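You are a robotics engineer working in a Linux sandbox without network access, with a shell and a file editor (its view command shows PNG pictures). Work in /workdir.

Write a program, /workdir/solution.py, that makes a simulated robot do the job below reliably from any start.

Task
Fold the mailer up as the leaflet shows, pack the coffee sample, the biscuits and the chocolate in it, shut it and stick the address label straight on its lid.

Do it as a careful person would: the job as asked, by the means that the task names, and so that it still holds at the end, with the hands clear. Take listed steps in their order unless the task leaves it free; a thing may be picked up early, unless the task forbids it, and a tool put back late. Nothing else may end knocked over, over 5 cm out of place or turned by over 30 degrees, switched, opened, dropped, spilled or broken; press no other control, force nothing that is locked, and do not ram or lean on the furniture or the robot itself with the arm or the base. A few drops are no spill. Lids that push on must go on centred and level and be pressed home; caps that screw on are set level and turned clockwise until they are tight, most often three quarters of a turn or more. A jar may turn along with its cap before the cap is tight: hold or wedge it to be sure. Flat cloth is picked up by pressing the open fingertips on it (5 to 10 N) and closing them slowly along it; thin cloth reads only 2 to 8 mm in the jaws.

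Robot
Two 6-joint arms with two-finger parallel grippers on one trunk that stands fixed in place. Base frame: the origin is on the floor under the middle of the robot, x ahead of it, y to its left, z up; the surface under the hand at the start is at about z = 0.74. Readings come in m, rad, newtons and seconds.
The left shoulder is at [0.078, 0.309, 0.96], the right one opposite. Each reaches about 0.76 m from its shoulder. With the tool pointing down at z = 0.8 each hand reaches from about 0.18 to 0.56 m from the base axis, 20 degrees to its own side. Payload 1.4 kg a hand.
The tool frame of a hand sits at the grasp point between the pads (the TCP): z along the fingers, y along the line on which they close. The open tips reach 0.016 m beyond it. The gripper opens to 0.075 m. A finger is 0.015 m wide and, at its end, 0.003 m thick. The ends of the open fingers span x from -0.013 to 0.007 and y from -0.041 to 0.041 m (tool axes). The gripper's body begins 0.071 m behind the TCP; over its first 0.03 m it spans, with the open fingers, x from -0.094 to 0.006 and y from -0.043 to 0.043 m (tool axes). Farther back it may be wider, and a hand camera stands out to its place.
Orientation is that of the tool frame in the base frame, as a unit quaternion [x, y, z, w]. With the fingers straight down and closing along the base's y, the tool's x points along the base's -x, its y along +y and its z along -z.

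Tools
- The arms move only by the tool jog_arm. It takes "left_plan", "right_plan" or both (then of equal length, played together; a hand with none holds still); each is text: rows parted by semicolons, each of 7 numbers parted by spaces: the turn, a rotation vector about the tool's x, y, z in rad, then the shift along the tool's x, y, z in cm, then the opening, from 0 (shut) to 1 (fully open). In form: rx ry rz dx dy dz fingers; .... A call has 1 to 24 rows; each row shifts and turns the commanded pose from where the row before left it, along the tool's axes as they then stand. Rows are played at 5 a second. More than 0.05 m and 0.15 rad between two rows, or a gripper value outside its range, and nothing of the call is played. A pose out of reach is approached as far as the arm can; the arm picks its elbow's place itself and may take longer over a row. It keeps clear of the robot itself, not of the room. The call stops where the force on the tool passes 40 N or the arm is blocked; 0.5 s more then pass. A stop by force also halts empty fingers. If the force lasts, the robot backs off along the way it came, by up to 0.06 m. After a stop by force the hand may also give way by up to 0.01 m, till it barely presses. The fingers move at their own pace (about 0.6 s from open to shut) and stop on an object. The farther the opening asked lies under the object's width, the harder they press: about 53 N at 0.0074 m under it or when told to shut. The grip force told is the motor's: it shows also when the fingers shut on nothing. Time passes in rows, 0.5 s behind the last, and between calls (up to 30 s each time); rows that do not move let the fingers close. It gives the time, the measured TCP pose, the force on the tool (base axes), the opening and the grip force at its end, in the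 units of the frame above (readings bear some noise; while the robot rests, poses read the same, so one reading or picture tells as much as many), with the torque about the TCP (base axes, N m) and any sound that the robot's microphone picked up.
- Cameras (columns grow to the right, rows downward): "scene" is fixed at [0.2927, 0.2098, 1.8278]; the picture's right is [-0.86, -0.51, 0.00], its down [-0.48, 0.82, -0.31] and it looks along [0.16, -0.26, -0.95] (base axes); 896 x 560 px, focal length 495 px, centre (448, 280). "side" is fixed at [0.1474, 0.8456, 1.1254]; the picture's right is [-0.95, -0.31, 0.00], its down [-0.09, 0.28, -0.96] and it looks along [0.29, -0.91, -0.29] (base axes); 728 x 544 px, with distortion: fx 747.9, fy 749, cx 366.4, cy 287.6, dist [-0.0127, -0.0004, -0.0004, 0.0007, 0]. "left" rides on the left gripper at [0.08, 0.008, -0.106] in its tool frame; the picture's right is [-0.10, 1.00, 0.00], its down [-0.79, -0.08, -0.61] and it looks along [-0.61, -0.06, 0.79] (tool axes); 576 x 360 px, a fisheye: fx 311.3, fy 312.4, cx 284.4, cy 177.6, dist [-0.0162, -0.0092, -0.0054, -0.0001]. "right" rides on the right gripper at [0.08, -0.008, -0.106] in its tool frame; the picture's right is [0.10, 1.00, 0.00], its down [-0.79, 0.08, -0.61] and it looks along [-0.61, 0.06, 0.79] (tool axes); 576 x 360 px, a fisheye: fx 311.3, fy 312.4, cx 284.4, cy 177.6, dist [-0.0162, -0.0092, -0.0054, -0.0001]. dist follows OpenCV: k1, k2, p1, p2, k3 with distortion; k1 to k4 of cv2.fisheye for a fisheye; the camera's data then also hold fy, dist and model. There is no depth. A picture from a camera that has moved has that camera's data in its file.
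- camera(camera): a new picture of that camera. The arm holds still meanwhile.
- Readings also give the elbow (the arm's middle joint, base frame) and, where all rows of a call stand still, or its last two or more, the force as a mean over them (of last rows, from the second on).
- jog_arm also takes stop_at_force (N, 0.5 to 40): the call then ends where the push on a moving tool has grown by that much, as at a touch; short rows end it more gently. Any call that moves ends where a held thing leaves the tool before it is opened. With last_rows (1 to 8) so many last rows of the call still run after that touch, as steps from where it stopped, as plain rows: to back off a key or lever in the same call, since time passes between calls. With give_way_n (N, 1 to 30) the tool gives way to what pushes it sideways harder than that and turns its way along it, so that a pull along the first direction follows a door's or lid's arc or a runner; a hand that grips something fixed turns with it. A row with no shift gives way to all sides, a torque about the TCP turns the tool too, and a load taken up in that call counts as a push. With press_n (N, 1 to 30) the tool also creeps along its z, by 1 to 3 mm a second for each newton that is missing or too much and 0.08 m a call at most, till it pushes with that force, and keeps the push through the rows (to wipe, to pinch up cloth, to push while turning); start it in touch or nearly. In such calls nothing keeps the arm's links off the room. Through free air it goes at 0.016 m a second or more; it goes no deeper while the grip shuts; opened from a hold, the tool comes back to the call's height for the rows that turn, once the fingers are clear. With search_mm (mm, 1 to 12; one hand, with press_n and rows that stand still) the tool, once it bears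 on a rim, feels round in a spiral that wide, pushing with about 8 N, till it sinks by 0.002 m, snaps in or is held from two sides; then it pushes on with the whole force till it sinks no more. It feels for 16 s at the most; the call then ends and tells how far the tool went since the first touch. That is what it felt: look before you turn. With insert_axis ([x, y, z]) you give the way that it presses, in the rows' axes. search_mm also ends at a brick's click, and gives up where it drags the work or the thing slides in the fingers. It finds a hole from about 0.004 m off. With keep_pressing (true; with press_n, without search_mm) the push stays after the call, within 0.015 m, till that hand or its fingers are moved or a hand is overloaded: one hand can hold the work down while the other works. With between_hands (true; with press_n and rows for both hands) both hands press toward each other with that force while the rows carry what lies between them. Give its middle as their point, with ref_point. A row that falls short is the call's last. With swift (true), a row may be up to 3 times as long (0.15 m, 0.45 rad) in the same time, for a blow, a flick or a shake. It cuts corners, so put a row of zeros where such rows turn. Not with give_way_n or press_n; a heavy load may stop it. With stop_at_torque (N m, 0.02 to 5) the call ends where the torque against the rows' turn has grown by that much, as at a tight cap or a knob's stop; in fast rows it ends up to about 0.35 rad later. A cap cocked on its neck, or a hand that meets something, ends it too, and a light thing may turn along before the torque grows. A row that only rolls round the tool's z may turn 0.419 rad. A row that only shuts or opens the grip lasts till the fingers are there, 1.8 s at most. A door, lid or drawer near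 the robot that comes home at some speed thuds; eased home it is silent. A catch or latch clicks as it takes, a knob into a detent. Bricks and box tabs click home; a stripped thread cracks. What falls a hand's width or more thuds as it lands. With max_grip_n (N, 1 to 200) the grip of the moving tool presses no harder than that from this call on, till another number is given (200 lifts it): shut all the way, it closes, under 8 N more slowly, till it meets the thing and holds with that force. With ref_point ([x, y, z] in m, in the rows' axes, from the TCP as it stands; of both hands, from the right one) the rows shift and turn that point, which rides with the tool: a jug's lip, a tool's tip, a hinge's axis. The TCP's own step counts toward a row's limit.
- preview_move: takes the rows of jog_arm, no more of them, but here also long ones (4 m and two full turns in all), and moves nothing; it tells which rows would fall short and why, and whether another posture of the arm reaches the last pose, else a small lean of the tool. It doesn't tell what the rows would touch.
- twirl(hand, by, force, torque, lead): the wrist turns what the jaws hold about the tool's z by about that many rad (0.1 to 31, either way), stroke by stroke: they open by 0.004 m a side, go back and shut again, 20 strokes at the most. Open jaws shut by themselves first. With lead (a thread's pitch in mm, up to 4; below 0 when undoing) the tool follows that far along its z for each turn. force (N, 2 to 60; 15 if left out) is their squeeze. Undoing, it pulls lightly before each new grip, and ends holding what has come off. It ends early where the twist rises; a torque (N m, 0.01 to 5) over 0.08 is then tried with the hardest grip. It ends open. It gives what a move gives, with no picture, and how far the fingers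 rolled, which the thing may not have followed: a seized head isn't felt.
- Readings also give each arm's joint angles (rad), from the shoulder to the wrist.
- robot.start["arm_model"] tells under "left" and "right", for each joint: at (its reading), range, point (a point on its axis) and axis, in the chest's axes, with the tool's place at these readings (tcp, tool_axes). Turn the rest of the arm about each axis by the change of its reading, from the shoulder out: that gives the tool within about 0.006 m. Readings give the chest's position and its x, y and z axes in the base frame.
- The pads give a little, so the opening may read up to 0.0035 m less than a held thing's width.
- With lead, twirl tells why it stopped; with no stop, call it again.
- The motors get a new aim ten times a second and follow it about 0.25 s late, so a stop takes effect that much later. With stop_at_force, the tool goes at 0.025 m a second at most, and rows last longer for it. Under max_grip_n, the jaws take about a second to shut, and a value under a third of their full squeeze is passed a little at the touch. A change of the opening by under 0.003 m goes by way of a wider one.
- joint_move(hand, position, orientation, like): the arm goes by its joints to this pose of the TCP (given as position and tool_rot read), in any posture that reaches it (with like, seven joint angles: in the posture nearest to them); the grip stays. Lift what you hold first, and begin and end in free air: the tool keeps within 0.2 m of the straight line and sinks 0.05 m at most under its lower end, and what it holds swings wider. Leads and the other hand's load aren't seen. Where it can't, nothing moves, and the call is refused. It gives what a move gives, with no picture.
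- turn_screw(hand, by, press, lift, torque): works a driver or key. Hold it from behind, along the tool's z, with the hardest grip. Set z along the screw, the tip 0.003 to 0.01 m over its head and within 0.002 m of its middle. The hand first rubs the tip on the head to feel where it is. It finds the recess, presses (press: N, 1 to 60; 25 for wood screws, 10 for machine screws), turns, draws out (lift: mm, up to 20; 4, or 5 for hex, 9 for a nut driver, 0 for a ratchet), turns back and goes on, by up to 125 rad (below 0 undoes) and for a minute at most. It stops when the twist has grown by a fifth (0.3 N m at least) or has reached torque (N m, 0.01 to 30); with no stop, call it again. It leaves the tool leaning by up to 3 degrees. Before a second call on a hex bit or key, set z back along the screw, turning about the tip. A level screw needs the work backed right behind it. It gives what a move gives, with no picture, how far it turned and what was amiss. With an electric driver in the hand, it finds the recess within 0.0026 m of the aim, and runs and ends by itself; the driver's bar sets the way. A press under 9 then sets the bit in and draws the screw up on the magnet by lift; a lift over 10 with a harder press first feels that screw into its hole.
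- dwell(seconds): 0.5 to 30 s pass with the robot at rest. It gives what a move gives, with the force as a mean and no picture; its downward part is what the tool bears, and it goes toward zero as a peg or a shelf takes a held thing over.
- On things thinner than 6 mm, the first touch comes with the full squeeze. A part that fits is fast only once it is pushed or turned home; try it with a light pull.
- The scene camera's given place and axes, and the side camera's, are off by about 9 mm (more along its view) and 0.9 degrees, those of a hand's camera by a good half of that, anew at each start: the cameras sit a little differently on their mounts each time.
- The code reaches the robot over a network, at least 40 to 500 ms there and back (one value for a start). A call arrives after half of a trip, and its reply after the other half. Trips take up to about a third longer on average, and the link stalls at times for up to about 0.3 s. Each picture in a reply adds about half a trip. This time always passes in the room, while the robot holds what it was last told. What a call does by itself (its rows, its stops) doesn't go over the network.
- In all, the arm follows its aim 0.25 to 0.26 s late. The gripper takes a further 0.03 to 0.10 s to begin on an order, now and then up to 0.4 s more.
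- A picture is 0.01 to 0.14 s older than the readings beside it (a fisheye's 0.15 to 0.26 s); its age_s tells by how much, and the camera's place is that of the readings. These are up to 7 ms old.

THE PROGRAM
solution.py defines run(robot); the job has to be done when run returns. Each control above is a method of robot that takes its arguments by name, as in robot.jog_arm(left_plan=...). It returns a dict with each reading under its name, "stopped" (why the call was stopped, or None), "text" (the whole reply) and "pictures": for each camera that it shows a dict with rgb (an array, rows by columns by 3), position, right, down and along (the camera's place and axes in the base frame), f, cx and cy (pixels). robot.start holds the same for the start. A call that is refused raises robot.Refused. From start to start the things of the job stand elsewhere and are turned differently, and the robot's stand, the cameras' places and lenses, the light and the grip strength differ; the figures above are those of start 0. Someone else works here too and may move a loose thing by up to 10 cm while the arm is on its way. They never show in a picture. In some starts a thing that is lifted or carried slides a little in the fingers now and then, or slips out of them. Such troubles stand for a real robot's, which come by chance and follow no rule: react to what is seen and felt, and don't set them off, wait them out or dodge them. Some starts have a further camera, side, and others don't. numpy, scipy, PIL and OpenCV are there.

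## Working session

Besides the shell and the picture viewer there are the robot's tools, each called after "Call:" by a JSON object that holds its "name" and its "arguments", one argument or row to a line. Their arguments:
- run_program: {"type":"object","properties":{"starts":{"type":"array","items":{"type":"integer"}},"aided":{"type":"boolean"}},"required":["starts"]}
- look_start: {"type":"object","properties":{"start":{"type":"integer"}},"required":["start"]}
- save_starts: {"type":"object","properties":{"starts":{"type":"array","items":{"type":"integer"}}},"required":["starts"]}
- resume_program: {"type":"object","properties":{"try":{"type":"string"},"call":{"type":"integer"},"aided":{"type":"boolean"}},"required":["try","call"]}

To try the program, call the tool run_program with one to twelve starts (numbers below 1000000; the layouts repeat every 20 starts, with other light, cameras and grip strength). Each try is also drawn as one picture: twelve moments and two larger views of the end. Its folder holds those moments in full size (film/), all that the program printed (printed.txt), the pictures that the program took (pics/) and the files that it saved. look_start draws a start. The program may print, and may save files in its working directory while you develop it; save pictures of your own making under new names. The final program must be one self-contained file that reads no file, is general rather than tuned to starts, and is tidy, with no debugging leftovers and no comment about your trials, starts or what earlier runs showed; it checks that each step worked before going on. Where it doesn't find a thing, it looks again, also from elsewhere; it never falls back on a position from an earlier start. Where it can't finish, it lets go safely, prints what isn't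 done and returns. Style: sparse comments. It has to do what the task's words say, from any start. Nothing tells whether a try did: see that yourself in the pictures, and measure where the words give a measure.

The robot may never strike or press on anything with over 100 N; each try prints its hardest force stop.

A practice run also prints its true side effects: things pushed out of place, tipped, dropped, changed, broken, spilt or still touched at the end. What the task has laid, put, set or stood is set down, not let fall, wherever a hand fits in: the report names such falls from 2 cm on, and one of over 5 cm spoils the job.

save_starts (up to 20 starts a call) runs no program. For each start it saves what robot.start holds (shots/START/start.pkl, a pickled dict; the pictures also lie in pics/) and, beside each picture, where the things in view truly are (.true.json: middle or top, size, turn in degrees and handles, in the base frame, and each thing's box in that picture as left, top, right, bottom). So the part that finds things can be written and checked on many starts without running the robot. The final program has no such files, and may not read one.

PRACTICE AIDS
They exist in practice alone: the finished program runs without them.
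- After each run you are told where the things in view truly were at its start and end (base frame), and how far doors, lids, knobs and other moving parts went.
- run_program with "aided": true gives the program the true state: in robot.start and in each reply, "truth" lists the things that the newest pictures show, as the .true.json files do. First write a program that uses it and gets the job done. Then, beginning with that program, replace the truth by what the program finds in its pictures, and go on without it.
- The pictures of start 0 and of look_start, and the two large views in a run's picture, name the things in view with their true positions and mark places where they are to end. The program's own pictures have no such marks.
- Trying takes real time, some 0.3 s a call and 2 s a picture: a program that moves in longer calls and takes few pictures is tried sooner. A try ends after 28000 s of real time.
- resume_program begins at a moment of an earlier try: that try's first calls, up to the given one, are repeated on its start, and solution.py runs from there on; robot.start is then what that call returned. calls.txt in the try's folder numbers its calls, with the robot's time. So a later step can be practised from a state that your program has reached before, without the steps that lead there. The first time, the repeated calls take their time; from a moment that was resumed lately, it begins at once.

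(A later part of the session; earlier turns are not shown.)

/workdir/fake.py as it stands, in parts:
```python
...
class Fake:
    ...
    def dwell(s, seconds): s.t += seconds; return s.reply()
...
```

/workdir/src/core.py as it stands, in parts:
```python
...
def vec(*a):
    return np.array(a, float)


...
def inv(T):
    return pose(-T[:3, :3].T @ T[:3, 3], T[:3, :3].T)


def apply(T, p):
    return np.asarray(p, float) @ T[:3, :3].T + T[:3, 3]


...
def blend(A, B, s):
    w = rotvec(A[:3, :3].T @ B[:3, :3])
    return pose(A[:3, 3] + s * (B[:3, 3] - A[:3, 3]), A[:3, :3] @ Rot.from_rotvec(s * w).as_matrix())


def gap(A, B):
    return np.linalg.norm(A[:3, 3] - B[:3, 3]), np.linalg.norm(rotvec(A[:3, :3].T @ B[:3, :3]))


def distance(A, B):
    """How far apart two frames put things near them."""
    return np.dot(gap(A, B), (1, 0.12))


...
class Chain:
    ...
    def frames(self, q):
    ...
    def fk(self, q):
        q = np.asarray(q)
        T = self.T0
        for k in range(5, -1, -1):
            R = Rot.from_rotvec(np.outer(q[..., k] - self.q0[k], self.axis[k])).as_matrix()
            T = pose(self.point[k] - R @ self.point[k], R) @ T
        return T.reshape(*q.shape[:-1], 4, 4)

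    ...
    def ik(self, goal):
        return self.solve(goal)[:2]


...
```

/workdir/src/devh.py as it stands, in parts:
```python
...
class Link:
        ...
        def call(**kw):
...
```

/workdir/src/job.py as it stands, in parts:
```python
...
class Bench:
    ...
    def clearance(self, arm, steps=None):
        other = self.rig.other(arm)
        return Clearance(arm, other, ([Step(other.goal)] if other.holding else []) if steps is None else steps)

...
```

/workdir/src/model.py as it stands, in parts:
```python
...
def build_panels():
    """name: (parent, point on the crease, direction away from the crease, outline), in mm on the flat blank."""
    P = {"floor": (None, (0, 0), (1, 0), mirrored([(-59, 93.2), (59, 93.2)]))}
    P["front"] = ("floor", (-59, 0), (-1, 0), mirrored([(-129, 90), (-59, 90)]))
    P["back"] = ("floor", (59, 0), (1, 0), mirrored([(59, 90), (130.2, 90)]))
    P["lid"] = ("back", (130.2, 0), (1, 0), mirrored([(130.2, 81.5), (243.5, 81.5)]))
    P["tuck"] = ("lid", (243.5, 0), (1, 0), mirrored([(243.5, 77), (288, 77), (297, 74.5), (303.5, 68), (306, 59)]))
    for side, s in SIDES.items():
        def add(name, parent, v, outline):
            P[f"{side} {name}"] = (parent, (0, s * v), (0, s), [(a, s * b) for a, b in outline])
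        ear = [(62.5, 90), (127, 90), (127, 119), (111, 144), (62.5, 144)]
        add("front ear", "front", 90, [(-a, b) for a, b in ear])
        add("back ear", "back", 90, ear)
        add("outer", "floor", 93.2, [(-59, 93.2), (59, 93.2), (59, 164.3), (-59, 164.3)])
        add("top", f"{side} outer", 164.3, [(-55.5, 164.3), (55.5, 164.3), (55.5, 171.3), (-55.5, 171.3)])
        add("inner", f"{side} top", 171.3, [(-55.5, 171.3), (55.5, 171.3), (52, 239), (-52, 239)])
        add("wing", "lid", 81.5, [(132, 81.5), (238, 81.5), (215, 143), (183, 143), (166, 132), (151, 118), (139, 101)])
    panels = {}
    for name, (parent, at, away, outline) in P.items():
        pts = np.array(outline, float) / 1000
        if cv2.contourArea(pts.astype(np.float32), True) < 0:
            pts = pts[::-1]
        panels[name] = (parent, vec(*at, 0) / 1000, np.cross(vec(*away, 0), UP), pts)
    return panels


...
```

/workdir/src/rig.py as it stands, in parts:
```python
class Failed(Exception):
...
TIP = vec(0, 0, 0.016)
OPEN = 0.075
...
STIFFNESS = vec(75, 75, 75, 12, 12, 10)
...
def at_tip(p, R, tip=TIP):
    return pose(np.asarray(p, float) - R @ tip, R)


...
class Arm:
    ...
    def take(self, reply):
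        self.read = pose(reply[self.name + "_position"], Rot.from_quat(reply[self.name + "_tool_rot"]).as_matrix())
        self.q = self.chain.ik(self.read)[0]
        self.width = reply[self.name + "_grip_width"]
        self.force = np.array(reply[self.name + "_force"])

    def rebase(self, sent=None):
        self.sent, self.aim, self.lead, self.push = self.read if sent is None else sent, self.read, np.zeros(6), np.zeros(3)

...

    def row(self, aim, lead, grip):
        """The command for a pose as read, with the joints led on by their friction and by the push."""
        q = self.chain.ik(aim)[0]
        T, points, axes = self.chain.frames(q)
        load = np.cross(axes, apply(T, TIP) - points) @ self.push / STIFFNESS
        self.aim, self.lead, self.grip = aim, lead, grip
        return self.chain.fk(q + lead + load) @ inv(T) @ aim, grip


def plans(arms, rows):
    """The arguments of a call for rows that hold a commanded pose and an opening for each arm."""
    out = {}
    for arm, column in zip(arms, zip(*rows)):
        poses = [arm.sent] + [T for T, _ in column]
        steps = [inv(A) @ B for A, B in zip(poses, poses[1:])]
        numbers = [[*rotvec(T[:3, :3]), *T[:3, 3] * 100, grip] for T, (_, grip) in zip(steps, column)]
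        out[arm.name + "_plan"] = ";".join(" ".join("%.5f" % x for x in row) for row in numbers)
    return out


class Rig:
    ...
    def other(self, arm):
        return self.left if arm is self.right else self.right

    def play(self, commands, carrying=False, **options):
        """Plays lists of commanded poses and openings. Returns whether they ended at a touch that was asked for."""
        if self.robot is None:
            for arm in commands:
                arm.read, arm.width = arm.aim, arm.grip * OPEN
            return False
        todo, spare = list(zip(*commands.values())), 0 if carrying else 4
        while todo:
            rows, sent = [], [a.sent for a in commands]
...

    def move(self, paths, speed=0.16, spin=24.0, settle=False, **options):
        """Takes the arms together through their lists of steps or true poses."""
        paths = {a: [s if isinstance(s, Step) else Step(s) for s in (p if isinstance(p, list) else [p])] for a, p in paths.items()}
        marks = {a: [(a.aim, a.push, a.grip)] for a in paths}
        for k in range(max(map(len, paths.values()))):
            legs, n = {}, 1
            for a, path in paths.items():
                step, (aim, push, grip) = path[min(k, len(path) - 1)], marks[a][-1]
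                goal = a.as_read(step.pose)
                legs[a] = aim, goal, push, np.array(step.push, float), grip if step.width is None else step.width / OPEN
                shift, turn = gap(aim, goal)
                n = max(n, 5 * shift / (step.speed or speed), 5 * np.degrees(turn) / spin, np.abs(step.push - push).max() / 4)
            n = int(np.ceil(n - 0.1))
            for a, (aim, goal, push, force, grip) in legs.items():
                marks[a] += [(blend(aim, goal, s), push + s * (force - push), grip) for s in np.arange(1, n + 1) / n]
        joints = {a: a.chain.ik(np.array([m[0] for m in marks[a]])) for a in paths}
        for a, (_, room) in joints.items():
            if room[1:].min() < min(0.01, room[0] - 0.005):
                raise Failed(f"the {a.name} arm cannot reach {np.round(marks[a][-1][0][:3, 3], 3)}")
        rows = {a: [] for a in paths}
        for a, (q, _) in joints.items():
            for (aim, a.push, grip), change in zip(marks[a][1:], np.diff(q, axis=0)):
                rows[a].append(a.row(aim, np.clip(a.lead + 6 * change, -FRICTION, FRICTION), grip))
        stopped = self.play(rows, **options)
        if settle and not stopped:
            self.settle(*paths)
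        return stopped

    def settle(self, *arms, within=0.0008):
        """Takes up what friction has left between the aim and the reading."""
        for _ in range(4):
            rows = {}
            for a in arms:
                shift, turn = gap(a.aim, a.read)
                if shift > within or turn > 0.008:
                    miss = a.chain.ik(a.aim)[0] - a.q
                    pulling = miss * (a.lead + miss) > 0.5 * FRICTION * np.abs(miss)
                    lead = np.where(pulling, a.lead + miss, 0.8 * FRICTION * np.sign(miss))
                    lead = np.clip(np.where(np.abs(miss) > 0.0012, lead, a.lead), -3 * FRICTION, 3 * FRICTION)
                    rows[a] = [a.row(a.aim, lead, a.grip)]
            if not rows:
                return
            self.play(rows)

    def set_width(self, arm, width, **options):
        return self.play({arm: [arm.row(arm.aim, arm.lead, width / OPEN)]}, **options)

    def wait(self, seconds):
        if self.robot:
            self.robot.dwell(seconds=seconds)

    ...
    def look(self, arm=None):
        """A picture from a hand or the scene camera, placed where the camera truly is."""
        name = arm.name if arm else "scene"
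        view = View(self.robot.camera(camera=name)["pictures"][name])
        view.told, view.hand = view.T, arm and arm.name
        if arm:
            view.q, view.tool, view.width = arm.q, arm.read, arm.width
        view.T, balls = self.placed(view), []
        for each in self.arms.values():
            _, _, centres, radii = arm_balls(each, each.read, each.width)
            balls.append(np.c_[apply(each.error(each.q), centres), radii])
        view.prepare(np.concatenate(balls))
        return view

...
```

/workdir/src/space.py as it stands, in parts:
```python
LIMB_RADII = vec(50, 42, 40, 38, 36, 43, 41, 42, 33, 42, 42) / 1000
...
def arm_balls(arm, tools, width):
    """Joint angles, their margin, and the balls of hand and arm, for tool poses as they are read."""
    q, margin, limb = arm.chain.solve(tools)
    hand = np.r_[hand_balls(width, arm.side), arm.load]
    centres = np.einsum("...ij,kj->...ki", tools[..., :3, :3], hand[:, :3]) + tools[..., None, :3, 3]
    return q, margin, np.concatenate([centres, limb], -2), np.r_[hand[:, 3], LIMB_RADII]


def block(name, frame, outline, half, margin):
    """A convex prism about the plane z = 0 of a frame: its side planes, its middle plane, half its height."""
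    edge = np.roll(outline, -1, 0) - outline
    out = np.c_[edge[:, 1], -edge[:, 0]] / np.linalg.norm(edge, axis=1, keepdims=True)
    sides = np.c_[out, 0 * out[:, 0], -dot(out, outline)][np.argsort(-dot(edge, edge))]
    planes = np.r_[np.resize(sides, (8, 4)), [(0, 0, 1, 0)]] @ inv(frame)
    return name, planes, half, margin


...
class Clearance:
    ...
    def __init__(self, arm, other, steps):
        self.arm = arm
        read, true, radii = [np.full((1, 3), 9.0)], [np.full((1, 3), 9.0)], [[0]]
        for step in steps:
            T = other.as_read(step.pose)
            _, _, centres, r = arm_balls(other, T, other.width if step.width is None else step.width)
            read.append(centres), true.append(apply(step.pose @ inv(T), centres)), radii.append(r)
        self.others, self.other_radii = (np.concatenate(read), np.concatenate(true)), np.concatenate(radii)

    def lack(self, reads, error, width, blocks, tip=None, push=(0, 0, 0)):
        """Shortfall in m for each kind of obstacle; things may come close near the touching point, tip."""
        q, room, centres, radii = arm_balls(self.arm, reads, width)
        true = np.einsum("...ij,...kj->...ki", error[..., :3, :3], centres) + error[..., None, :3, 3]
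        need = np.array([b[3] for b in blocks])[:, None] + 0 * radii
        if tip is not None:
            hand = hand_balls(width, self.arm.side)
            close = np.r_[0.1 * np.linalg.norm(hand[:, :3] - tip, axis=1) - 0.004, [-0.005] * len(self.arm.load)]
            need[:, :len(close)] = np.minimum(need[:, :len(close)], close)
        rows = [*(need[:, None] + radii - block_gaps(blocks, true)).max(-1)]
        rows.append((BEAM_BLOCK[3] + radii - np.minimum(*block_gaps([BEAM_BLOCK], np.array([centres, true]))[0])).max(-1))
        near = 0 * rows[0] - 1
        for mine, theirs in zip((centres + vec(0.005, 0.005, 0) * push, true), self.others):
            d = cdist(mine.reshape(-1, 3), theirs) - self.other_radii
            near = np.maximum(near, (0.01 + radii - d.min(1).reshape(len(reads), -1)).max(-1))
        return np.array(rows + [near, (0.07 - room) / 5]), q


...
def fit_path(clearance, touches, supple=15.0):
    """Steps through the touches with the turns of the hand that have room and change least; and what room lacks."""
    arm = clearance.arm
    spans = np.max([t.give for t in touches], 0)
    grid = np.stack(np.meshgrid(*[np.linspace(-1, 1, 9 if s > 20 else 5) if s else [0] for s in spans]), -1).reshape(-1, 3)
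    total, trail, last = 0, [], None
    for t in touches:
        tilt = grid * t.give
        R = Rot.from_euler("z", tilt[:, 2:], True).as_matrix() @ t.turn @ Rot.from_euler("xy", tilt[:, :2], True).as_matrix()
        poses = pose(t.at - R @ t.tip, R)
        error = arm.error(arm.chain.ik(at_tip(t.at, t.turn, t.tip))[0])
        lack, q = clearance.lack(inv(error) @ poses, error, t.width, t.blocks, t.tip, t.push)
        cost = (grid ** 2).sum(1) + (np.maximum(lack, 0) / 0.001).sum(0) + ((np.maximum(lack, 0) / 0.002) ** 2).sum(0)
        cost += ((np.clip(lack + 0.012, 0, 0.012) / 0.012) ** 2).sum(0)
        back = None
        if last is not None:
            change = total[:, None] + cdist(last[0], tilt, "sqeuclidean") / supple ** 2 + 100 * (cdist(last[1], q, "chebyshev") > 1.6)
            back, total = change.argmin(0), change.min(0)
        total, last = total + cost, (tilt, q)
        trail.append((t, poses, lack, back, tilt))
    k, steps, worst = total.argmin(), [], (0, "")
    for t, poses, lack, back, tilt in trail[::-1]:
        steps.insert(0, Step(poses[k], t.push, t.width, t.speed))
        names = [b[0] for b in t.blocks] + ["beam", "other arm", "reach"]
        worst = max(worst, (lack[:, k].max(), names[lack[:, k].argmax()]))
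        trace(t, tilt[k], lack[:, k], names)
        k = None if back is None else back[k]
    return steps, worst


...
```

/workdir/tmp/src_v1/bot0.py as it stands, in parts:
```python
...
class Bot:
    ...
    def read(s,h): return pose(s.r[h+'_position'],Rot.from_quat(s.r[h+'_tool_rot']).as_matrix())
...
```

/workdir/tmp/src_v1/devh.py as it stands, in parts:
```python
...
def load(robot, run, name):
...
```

```bash
cd /workdir; grep -h -i "seat\|click" runs/0[4-6]*/dbg.txt | cut -c1-200 | tail -24; sed -n 257,293p tmp/src_v1/fold.py | cut -c1-200; grep -v "take_side\|chose room\|stow\|label miss\|swing\|bend_tuck 0\|shut_lid 0\|square_up 0\|smooth" tmp/fall2.txt | cut -c1-130 | sed 's/ chose //; s/lack/L/' | tr '\n' ';' | sed 's/===/\n/g'
```

```text
[337] TEXT heard: click, click
[337] seat r tip [ 17.8 -90.4  16.7] miss [ 2.8  0.8 -0.1] F [ 0.4 -0.1  9.9] w 9.6
[338] seat r tip [ 15.7 -90.2  14.1] miss [0.8 1.  0.3] F [-1.6  0.4 19.6] w 9.5
[339] seat r tip [ 14.7 -90.7  13.3] miss [-0.3  0.5  1.5] F [ 0.2  0.5 19.3] w 9.5
[340] seat r tip [ 14.6 -90.7  13.2] miss [-0.4  0.5  3.4] F [ 1.1  0.3 20.1] w 9.5
[337] TEXT heard: click, click
[337] seat r tip [ 19.  -90.3  20.3] miss [4.  0.9 3.5] F [-1.3 -0.3 13.3] w 9.5
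[338] seat r tip [ 17.  -90.2  14.4] miss [2.  0.9 0.6] F [ 0.3  0.5 18.6] w 9.1
[339] seat r tip [ 16.4 -90.2  14. ] miss [1.5 1.  2.2] F [-0.4 -0.5 19.8] w 9.1
[340] seat r tip [ 16.4 -90.2  14. ] miss [1.5 1.  4.2] F [-0.7  0.2 19.1] w 9.1
[341] seat r tip [ 16.4 -90.2  14. ] miss [1.5 1.  6.2] F [ 0.1 -0.6 19.8] w 9.1
[347] seated [0.365, -0.033, 0.742] 7.000 0 back=86 Lbackear=84 Lfrontear=79 Rbackear=90 Rtop=81
[337] TEXT heard: click, click
[337] seat r tip [ 18.7 -90.5  19.2] miss [3.7 0.7 2.5] F [-0.1 -1.6 12.8] w 9.5
[338] seat r tip [ 16.5 -89.8  14.5] miss [1.6 1.4 0.7] F [ 0.5  0.5 17.7] w 9.4
[339] seat r tip [ 16.2 -90.1  14. ] miss [1.3 1.1 2.2] F [-1.2 -0.6 19.2] w 9.4
[340] seat r tip [ 16.2 -90.1  14. ] miss [1.3 1.1 4.2] F [-0.6  0.6 19. ] w 9.4
[341] seat r tip [ 16.2 -90.1  14. ] miss [1.3 1.1 6.2] F [-1.   0.8 19.1] w 9.4
[344] TEXT heard: click, click
[344] seat r tip [ 18.3 -90.5  18.9] miss [3.4 0.7 2.2] F [-1.  -1.5 13.6] w 9.7
[435] TEXT heard: click, click
[435] seat l tip [17.4 92.1 17.4] miss [2.5 0.9 0.6] F [-0.1  0.1 10.7] w 9.4
[435] TEXT heard: click, click
[435] seat l tip [16.9 92.3 17. ] miss [1.9 1.1 0.3] F [-0.6  0.3 10.2] w 9.3
    def roll_side(self, side):
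        """One finger rolls the inner wall over while the other backs the outer wall; the palm then seats the tabs."""
        arm, (start, bent) = self.rig.arms[side], self.roll_of(side)

        def touches(lean):
            kw = dict(finger=1, u=1.2 * lean - 29)
            path = [self.side_touch(side, start, bent, radius, 25, 15, 0.07, free=True, lean=lean, **kw) for radius in (85, 42)]
            for outer, roll, off in ((start + 5, bent, 4.5), (75, bent + 5, 4.5), (91, 60, 3.5), (91, 80, 2), (91, 100, 2)):
                path.append(self.side_touch(side, outer, max(roll, bent), 45, off, 15, 0.07, force=1.5, give=(6, 6, 0), lean=lean, **kw))
            for roll, radius, width, aside in ((115, 47, 0.06, 10), (135, 50, 0.05, 5), (152, 50, 0.038, 0), (168, 48, 0.025, 0), (180, 46, 0.014, 0)):
                late = np.interp(roll, (100, 168), (lean, 40))
                path.append(self.side_touch(side, 90, roll, radius, 2, aside, width, force=2, give=(0, 0, 0), lean=late, **kw))
            return path

        steps = self.plan(arm, map(touches, (36, 30)))
        self.perform(arm, steps, 0.05)
        self.seat_tabs(arm, steps[-1].pose)
        self.angles.update({f"{side} {part}": 90.0 for part in ("outer", "top", "inner")})

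    def seat_tabs(self, arm, above):
        rig = self.rig
        rig.heard = ""
        for _ in range(3):
            rig.set_width(arm, 0, max_grip_n=200)
            rig.set_width(arm, 0, max_grip_n=4)
            st(arm, self.frame, "upright")
            for depth, force in ((0.009, 8), (0.012, 12)):
                rig.move({arm: Step(pose(-depth * UP) @ above, -force * UP)}, speed=0.02)
                st(arm, self.frame, "seat")
                if rig.heard.count("click") >= 2:
                    break
            rig.move({arm: Step(pose(-0.009 * UP) @ above)})
            if rig.heard.count("click") >= 2:
                break
        rig.set_width(arm, 0.03, max_grip_n=200)
        rig.move({arm: pose(0.06 * UP) @ above}, speed=0.1)


 start 5;fold_back_ear 0 left left L 0.0;fold_back 0 (0.325 -0.030 0) L 0.0;fold_front 1 (0.375 -0.035 0) left L 0.4;fold_side 0 (0.335 -0.035 0) right L 0.3;fold_side 0 (0.335 -0.035 0) left L 0.0;pack 0 (0.335 -0.035 0) L 0.0;finish 0 (0.335 -0.035 0) L 2.7;transfer_label 2 right 52 0 90 L 3.1;  plan approach transfer_label right L 2.7 reach choice 0;robot time 668 s, 275 calls, 156 pics, cpu 251 s;
 start 6;fold_back_ear 0 left left L 0.0;fold_back 0 (0.345 -0.030 0) L 0.0;fold_front 1 (0.375 -0.035 0) left L 0.4;fold_side 0 (0.335 -0.035 0) right L 0.3;fold_side 0 (0.335 -0.035 0) left L 0.0;pack 0 (0.335 -0.035 0) L 1.1;finish 0 (0.335 -0.035 0) L 1.9;transfer_label 27 right 52 24 -90 L 7.3;robot time 647 s, 271 calls, 156 pics, cpu 135 s;
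 start 7;fold_back_ear 0 left left L 0.0;fold_back 0 (0.345 -0.005 0) L 0.0;fold_front 4 (0.375 0.015 0) right L 1.0;fold_side 0 (0.335 -0.010 0) right L 0.3;fold_side 0 (0.335 -0.040 0) left L 0.0;pack 0 (0.335 -0.040 0) L 0.0;finish 0 (0.335 -0.040 0) L 1.9;transfer_label 27 right 52 24 -90 L 7.3;robot time 632 s, 266 calls, 156 pics, cpu 172 s;
 start 8;fold_back_ear 0 left left L 0.0;fold_back 0 (0.345 -0.030 0) L 0.0;fold_front 1 (0.375 -0.035 0) left L 0.4;fold_side 0 (0.335 -0.035 0) right L 0.3;fold_side 0 (0.335 -0.035 0) left L 0.0;pack 0 (0.335 -0.035 0) L 0.0;finish 0 (0.335 -0.035 0) L 1.9;transfer_label 8 right 52 -12 90 L 3.5;robot time 621 s, 265 calls, 155 pics, cpu 140 s;
 start 9;fold_back_ear 0 left left L 0.0;fold_back 0 (0.345 -0.030 0) L 0.0;fold_front 1 (0.375 -0.035 0) left L 0.4;fold_side 0 (0.335 -0.035 0) right L 0.3;fold_side 0 (0.335 -0.035 0) left L 0.0;pack 0 (0.335 -0.035 0) L 0.0;finish 0 (0.335 -0.035 0) L 1.9;transfer_label 2 right 52 0 90 L 2.3;robot time 653 s, 273 calls, 156 pics, cpu 165 s;
 start 10;fold_back_ear 0 left left L 0.0;fold_back 0 (0.345 -0.030 0) L 0.0;fold_front 1 (0.375 -0.035 0) left L 0.4;fold_side 0 (0.335 -0.035 0) right L 0.3;fold_side 0 (0.335 -0.035 0) left L 0.0;pack 0 (0.335 -0.035 0) L 0.0;finish 0 (0.335 -0.035 0) L 1.9;transfer_label 8 right 52 -12 90 L 3.5;robot time 649 s, 271 calls, 156 pics, cpu 160 s;
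 start 11;fold_back_ear 0 left left L 0.0;fold_back 0 (0.345 -0.030 0) L 0.0;fold_front 3 (0.375 -0.010 0) left L 0.8;fold_side 0 (0.335 -0.035 0) right L 0.3;fold_side 0 (0.335 -0.035 0) left L 0.0;pack 0 (0.335 -0.035 0) L 1.1;finish 0 (0.335 -0.035 0) L 1.9;transfer_label 27 right 52 24 -90 L 7.3;robot time 651 s, 271 calls, 156 pics, cpu 181 s;
 start 12;fold_back_ear 0 left left L 0.0;fold_back 0 (0.345 -0.030 0) L 0.0;fold_front 1 (0.375 -0.035 0) left L 0.4;fold_side 0 (0.335 -0.035 0) right L 0.3;fold_side 0 (0.335 -0.035 0) left L 0.0;pack 0 (0.335 -0.035 0) L 0.0;finish 0 (0.335 -0.035 0) L 1.9;transfer_label 2 right 52 0 90 L 2.3;robot time 617 s, 261 calls, 152 pics, cpu 185 s;
 start 13;fold_back_ear 0 left left L 0.0;fold_back 0 (0.325 -0.030 0) L 0.0;fold_front 3 (0.375 -0.035 18) left L 1.4;fold_side 0 (0.335 -0.035 0) right L 0.3;fold_side 0 (0.335 -0.035 0) left L 0.0;pack 0 (0.335 -0.035 0) L 0.0;finish 0 (0.335 -0.035 0) L 1.9;transfer_label 8 right 52 -12 90 L 3.5;robot time 660 s, 273 calls, 156 pics, cpu 236 s;
 start 14;fold_back_ear 0 left left L 0.0;fold_back 0 (0.345 -0.030 -9) L 0.0;fold_front 1 (0.375 -0.035 0) left L 0.4;fold_side 0 (0.335 -0.035 0) right L 0.3;fold_side 0 (0.335 -0.035 0) left L 0.0;pack 0 (0.335 -0.035 0) L 0.5;finish 0 (0.335 -0.035 0) L 1.9;transfer_label 8 right 52 -12 90 L 3.5;robot time 624 s, 263 calls, 152 pics, cpu 204 s;
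 start 15;fold_back_ear 0 left left L 0.0;fold_back 3 (0.329 -0.136 6) L 1.0;fold_front 1 (0.375 -0.035 0) left L 0.4;fold_side 0 (0.335 -0.035 0) right L 0.3;fold_side 0 (0.335 -0.035 0) left L 0.0;pack 0 (0.335 -0.035 0) L 0.0;finish 0 (0.335 -0.035 0) L 1.9;transfer_label 2 right 52 0 90 L 2.3;robot time 614 s, 255 calls, 148 pics, cpu 214 s;
 start 16;fold_back_ear 0 left left L 0.0;fold_back 0 (0.345 -0.030 0) L 0.0;fold_front 1 (0.375 -0.035 0) left L 0.4;fold_side 0 (0.335 -0.035 0) right L 0.3;fold_side 0 (0.335 -0.035 0) left L 0.0;pack 0 (0.335 -0.035 0) L 0.0;finish 0 (0.335 -0.035 0) L 1.9;transfer_label 2 right 52 0 90 L 2.3;robot time 630 s, 264 calls, 153 pics, cpu 196 s;
 start 18;fold_back_ear 0 left left L 0.0;fold_back 0 (0.345 -0.030 0) L 0.0;fold_front 1 (0.375 -0.035 0) left L 0.4;fold_side 0 (0.335 -0.035 0) right L 0.3;fold_side 0 (0.335 -0.035 0) left L 0.0;robot time 348 s, 150 calls, 92 pics, cpu 242 s;
 start 19;fold_back_ear 0 left left L 0.0;fold_back 0 (0.345 -0.030 0) L 0.0;fold_front 1 (0.375 -0.035 0) left L 0.4;fold_side 0 (0.335 -0.035 0) right L 0.3;fold_side 0 (0.335 -0.035 0) left L 0.0;pack 0 (0.335 -0.035 0) L 0.0;finish 0 (0.335 -0.035 0) L 1.9;transfer_label 2 right 52 0 90 L 2.3;robot time 630 s, 267 calls, 153 pics, cpu 206 s;
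```

```bash
cd /workdir; ls runs/077_start4/pics | grep png | sed -n '88,112p' | tr '\n' ' '; sed -n 540,562p runs/077_start4/calls.txt | tr '\n' ';'; cat mont.py; grep -h "gripped" runs/077_start*/dbg.txt | tr '\n' ' '
```

```text
500_left.png 501_right.png 520_scene.png 521_left.png 544_scene.png 545_left.png 546_right.png 570_scene.png 571_left.png 572_right.png 600_scene.png 601_left.png 602_right.png 612_scene.png 613_left.png 614_right.png 622_scene.png 623_right.png 641_scene.png 642_left.png 643_right.png 668_scene.png 669_left.png 670_right.png 696_scene.png 540 676.8 s jog_arm;541 677.6 s jog_arm;542 677.7 s preview_move;543 678.5 s jog_arm;544 678.9 s preview_move;545 684.3 s jog_arm;546 684.4 s preview_move;547 685.8 s jog_arm;548 691.5 s jog_arm;549 692.3 s jog_arm;550 692.5 s preview_move;551 694.1 s jog_arm;552 694.9 s jog_arm;553 695.8 s jog_arm;554 695.9 s preview_move;555 697.7 s jog_arm;556 698.6 s jog_arm;557 699.4 s jog_arm;558 699.5 s preview_move;559 701.8 s jog_arm;560 703.0 s jog_arm;561 703.1 s preview_move;562 704.6 s jog_arm;import sys,glob
from PIL import Image, ImageDraw
def mont(files,cols,w,out,crop=None):
    ims=[Image.open(f).convert('RGB') for f in files]
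    if crop: ims=[i.crop(crop) for i in ims]
    h=int(w*ims[0].size[1]/ims[0].size[0])
    M=Image.new('RGB',(cols*w,-(-len(ims)//cols)*h))
    for k,(i,f) in enumerate(zip(ims,files)):
        i=i.resize((w,h),Image.LANCZOS); ImageDraw.Draw(i).text((3,3),f.split('/')[-1][:-4],fill=(255,255,0)); M.paste(i,((k%cols)*w,(k//cols)*h))
    M.save(out)
if __name__=='__main__':
    # mont.py run cols width pattern...
    d=sorted(glob.glob('runs/*'))[-1] if sys.argv[1]=='-' else glob.glob('runs/%03d_*'%int(sys.argv[1]))[0]
    crop=None; fs=[]
    for p in sys.argv[4:]:
        if p.startswith('crop='): crop=tuple(map(int,p[5:].split(',')))
        else: fs+=sorted(glob.glob(d+'/pics/'+p+'.png'))
    mont(fs,int(sys.argv[2]),int(sys.argv[3]),'tmp/m.png',crop); print(d,len(fs))
[122]   gripped left 2.00 [214]   gripped right 2.00 [230]   gripped left 2.00 [265]   gripped left 1.90 [442]   gripped left 2.00 [475]   gripped left 2.20 [117]   gripped left 1.80 [207]   gripped right 2.00 [225]   gripped left 1.90 [259]   gripped left 2.20 [128]   gripped left 2.20 [221]   gripped right 2.10 [238]   gripped left 2.30 [278]   gripped left 2.10 [130]   gripped left 2.10 [234]   gripped right 2.20 [257]   gripped left 2.20 [300]   gripped left 2.20 [505]   gripped left 2.20 [595]   gripped right 8.20 [724]   gripped right 2.00 [812]   gripped right 1.60 
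```

```bash
cd /workdir; sed -i "s#else glob.glob('runs/%03d_\*'%int(sys.argv\[1\]))\[0\]#else glob.glob('runs/'+sys.argv[1]+'*')[0]#" mont.py; python3 mont.py 077_start4 2 576 '571_left' '572_right' '669_left' '670_right'
```

```text
runs/077_start4 4
```

View /workdir/tmp/m.png

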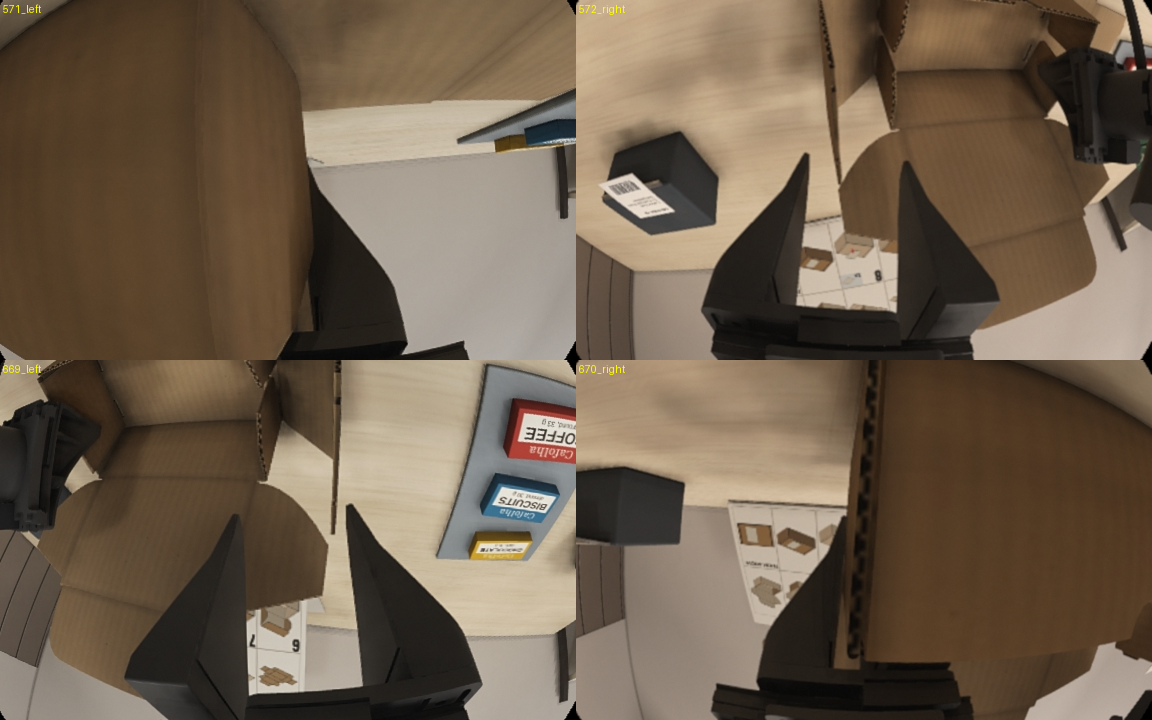

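```bash
cd /workdir; grep -n camera runs/077_start4/calls.txt | sed -n '86,112p' | cut -d: -f2 | cut -d' ' -f1 | tr '\n' ' '; echo; ls runs/077_start4/pics | grep png | cut -d_ -f1 | sed -n '88,114p' | tr '\n' ' '; python3 mont.py 077_start4 2 576 '602_right' '613_left' '614_right' '697_left'
```

```text
484 485 508 509 510 534 535 536 563 564 565 575 576 577 585 586 604 605 606 631 632 633 659 660 661 662 663 
500 501 520 521 544 545 546 570 571 572 600 601 602 612 613 614 622 623 641 642 643 668 669 670 696 697 698 runs/077_start4 4
```

View /workdir/tmp/m.png

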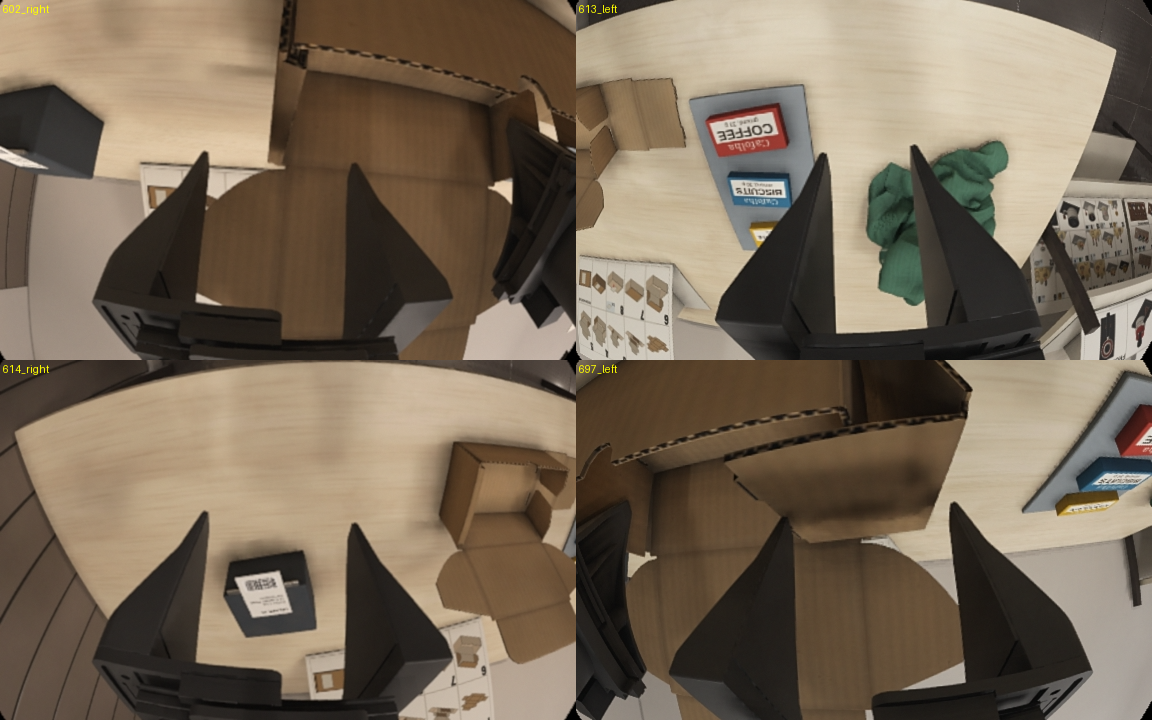

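```bash
cd /workdir; python3 - <<'E'
import pickle,glob,sys
sys.path.insert(0,'tmp')
for n in (633,661,664,697):
    V,fr,an,parts,F,A,T,off=pickle.load(open(f'runs/077_start4/obs_{n:04d}.pkl','rb'))
    print(n,{k:round(v) for k,v in A.items()})
E
sed -n 664,686p runs/077_start4/calls.txt | tr '\n' ';'; ls runs/077_start4/film; python3 mont.py 077_start4 2 640 '696_scene' '699_scene' crop=250,120,650,420
```

```text
633 {'right inner': 112, 'right back ear': 90, 'right outer': 90, 'right top': 68, 'right front ear': 90, 'left inner': 6, 'left wing': 0, 'right wing': 0, 'back': 82, 'left top': 36}
661 {'left inner': 71, 'right inner': 112, 'right back ear': 90, 'right outer': 90, 'right top': 68, 'left top': 43, 'right front ear': 90, 'left outer': 64, 'left front ear': 86, 'left back ear': 86}
664 {'left inner': 71, 'right inner': 112, 'right back ear': 90, 'right outer': 90, 'right top': 68, 'left top': 43, 'right front ear': 90, 'left outer': 64, 'left front ear': 86, 'left back ear': 86}
697 {'right front ear': 89, 'right inner': 55, 'right top': 38, 'right outer': 40, 'front': 86, 'right back ear': 80, 'left front ear': 82, 'back': 38}
664 832.4 s camera;665 837.8 s preview_move;666 839.6 s jog_arm;667 840.4 s jog_arm;668 841.2 s jog_arm;669 842.1 s jog_arm;670 842.9 s jog_arm;671 843.2 s preview_move;672 847.6 s jog_arm;673 853.3 s jog_arm;674 854.6 s jog_arm;675 854.8 s preview_move;676 856.4 s jog_arm;677 857.2 s jog_arm;678 858.5 s jog_arm;679 858.7 s preview_move;680 860.5 s jog_arm;681 861.4 s jog_arm;682 862.7 s jog_arm;683 862.9 s preview_move;684 865.6 s jog_arm;685 866.1 s preview_move;686 870.0 s jog_arm;00_0s.png
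01_87s.png
02_195s.png
03_329s.png
04_452s.png
05_587s.png
06_745s.png
07_876s.png
08_931s.png
09_959s.png
10_1007s.png
11_1028s.png
runs/077_start4 2
```

View /workdir/tmp/m.png

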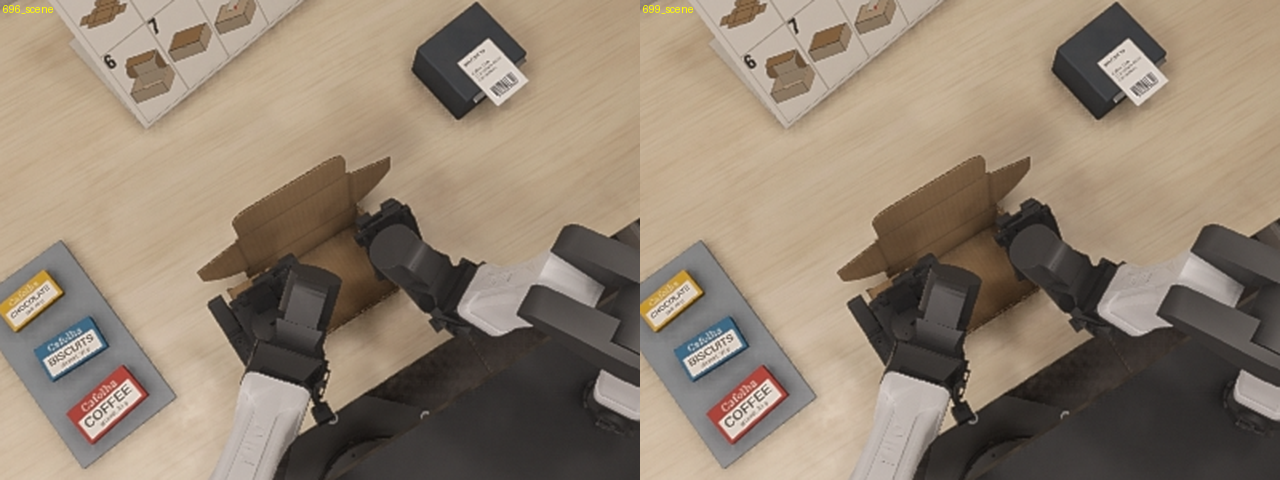

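```bash
cd /workdir; f=$(grep -l "\[435\] seat l" runs/*/dbg.txt | tail -1); sed -n 424,438p $(dirname $f)/calls.txt | tr '\n' ';'; echo; sed -n 508,524p runs/077_start1/calls.txt | tr '\n' ';'; echo; sed -n 633,650p runs/077_start4/calls.txt | tr '\n' ';'; python3 - <<'E'
import re
for r in ('077_start4','077_start1'):
    L=[l.split() for l in open(f'/workdir/runs/{r}/calls.txt')]
    L=[(int(l[0]),float(l[1]),l[3]) for l in L if l[0].isdigit()]
    print([(b[0],round(b[1]-a[1],1)) for a,b in zip(L,L[1:]) if a[2]=='jog_arm' and b[2]=='jog_arm' and b[1]-a[1]>2])
E
```

```text
424 665.0 s preview_move;425 666.0 s jog_arm;426 666.4 s preview_move;427 672.0 s jog_arm;428 672.3 s preview_move;429 673.9 s jog_arm;430 674.1 s preview_move;431 675.4 s jog_arm;432 675.7 s preview_move;433 676.7 s jog_arm;434 677.0 s preview_move;435 678.9 s jog_arm;436 679.2 s preview_move;437 680.3 s jog_arm;438 680.6 s preview_move;
508 664.3 s preview_move;509 666.1 s jog_arm;510 667.0 s jog_arm;511 667.8 s jog_arm;512 668.6 s jog_arm;513 668.8 s preview_move;514 669.6 s jog_arm;515 670.0 s preview_move;516 675.4 s jog_arm;517 675.6 s preview_move;518 677.4 s jog_arm;519 678.6 s jog_arm;520 679.5 s jog_arm;521 679.7 s preview_move;522 681.3 s jog_arm;523 684.4 s preview_move;524 688.0 s jog_arm;
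633 790.1 s camera;634 796.2 s preview_move;635 798.1 s jog_arm;636 798.9 s jog_arm;637 799.8 s jog_arm;638 800.6 s jog_arm;639 801.4 s jog_arm;640 801.8 s preview_move;641 807.2 s jog_arm;642 807.4 s preview_move;643 809.2 s jog_arm;644 814.8 s jog_arm;645 815.6 s jog_arm;646 815.8 s preview_move;647 817.4 s jog_arm;648 818.2 s jog_arm;649 819.1 s jog_arm;650 819.2 s preview_move;[(548, 5.7), (644, 5.6), (673, 5.7)]
[]
```

```bash
cd /workdir; python3 - <<'E'
def sub(p, *pairs):
    s=open(p).read()
    for a,b in zip(pairs[::2],pairs[1::2]):
        assert s.count(a)==1, (p,a,s.count(a))
        s=s.replace(a,b)
    open(p,'w').write(s)
open('tmp/ed.py','w').write('''def sub(p, *pairs):
    p='/workdir/src/'+p+'.py'; s=open(p).read()
    for a,b in zip(pairs[::2],pairs[1::2]):
        assert s.count(a)==1, (p,a,s.count(a))
        s=s.replace(a,b)
    open(p,'w').write(s)
def cut(p, a, b, new):
    p='/workdir/src/'+p+'.py'; s=open(p).read()
    i=s.index(a); j=s.index(b,i) if b else len(s)
    open(p,'w').write(s[:i]+new+s[j:])
''')
E
python3 - <<'E'
import sys; sys.path.insert(0,'/workdir/tmp')
from ed import *
sub('model','P = {"floor": (None, (0, 0), (1, 0),','P = {"floor": (None, (59, 0), (-1, 0),')
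cut('rig','    def row(self','\n\ndef plans','''    def bent(self, aim, push, lead=0):
        """The motion from a pose as read to the command that pushes there, with the joints led on by their friction."""
        q = self.chain.ik(aim)[0]
        T, points, axes = self.chain.frames(q)
        return self.chain.fk(q + lead + np.cross(axes, apply(T, TIP) - points) @ push / STIFFNESS) @ inv(T)

    def row(self, aim, lead, grip):
        self.aim, self.lead, self.grip = aim, lead, grip
        return self.bent(aim, self.push, lead) @ aim, grip
''')
cut('rig','    def play(self','    def move(','''    def call(self, tool, **arguments):
        reply = getattr(self.robot, tool)(**arguments)
        self.heard += reply["text"]
        return reply

    def play(self, commands, **options):
        """Plays lists of commanded poses and openings."""
        if self.robot is None:
            for arm in commands:
                arm.read, arm.width = arm.aim, arm.grip * OPEN
            return
        todo, spare = list(zip(*commands.values())), 8
        while todo:
            rows, sent = [], [a.sent for a in commands]
            while todo and len(rows) < 24:
                parts = int((np.array([gap(S, T) for S, (T, _) in zip(sent, todo[0])]) / (0.048, 0.145)).max()) + 1
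                rows.append([(blend(S, T, 1 / parts), grip) for S, (T, grip) in zip(sent, todo[0])])
                sent = [T for T, _ in rows[-1]]
                todo = todo[parts == 1:]
            # A row that falls short would shift all later ones unnoticed, so it is left out.
            if max(distance(arm.sent, T) for row in rows for arm, (T, _) in zip(commands, row)) > 0.008:
                short = re.findall(r"fall short: row (\\d+)", self.call("preview_move", **plans(commands, rows))["text"])
                if short:
                    k = min(map(int, short))
                    rows, todo, spare = rows[:k - 1], rows[k:] + todo, spare - 1
            stopped = None
            if rows:
                reply = self.call("jog_arm", **plans(commands, rows), **options)
                stopped = reply["stopped"]
                for arm, (T, _) in zip(commands, rows[-1]):
                    arm.sent = T
                for arm in self.arms.values():
                    arm.take(reply)
            if stopped and "left the tool" in stopped and spare > 0:
                others = {a: (a.sent, a.grip) for a in self.arms.values() if a not in commands}
                for arm in self.arms.values():
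                    arm.sent = arm.read
                near = np.argmin([sum(gap(a.read, T)[0] for a, (T, _) in zip(commands, row)) for row in rows])
                todo = [(*row, *others.values()) for row in rows[near:] + todo]
                commands, spare = [*commands, *others], spare - 2
            elif stopped or spare < 0:
                for arm in self.arms.values() if stopped else commands:
                    arm.rebase(None if stopped else arm.sent)
                raise Failed(f"a move ended early: {stopped or 'the arm has no room'}")

''')
sub('rig','''        stopped = self.play(rows, **options)
        if settle and not stopped:
            self.settle(*paths)
        return stopped
''','''        self.play(rows)
        if settle:
            self.settle(*paths)
''','settle=False, **options):','settle=False):','        return self.play({arm: [arm.row(arm.aim, arm.lead, width','        self.play({arm: [arm.row(arm.aim, arm.lead, width',
'self.robot.dwell(seconds=seconds)','self.call("dwell", seconds=seconds)','self.robot.camera(camera=name)','self.call("camera", camera=name)')
sub('space','''            _, _, centres, r = arm_balls(other, T, other.width if step.width is None else step.width)
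            read.append(centres), true''','''            _, _, centres, r = arm_balls(other, T, other.width if step.width is None else step.width)
            read.append(commanded(centres, other.bent(T, step.push))), true''',
'''def block(name''','''def commanded(centres, bent):
    """The balls of an arm as the robot's own guard sees them while the hand pushes."""
    hand = centres[..., :-len(LIMB_RADII), :]
    return np.concatenate([apply(bent, hand), centres[..., -len(LIMB_RADII):, :]], -2)


def block(name''',
'tip=None, push=(0, 0, 0)):','tip=None, bent=np.eye(4)):',
'''        need = np.array([b[3]''','''        centres = commanded(centres, bent)
        need = np.array([b[3]''',
'zip((centres + vec(0.005, 0.005, 0) * push, true), self.others)','zip((centres, true), self.others)',
'''        error = arm.error(arm.chain.ik(at_tip(t.at, t.turn, t.tip))[0])
        lack, q = clearance.lack(inv(error) @ poses, error, t.width, t.blocks, t.tip, t.push)
''','''        nominal = at_tip(t.at, t.turn, t.tip)
        error = arm.error(arm.chain.ik(nominal)[0])
        lack, q = clearance.lack(inv(error) @ poses, error, t.width, t.blocks, t.tip, arm.bent(inv(error) @ nominal, t.push))
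''')
E
grep -n "stop_at_force\|carrying" src/*.py | grep -v "^src/x\|bot0"
```

```text
(no output)
```

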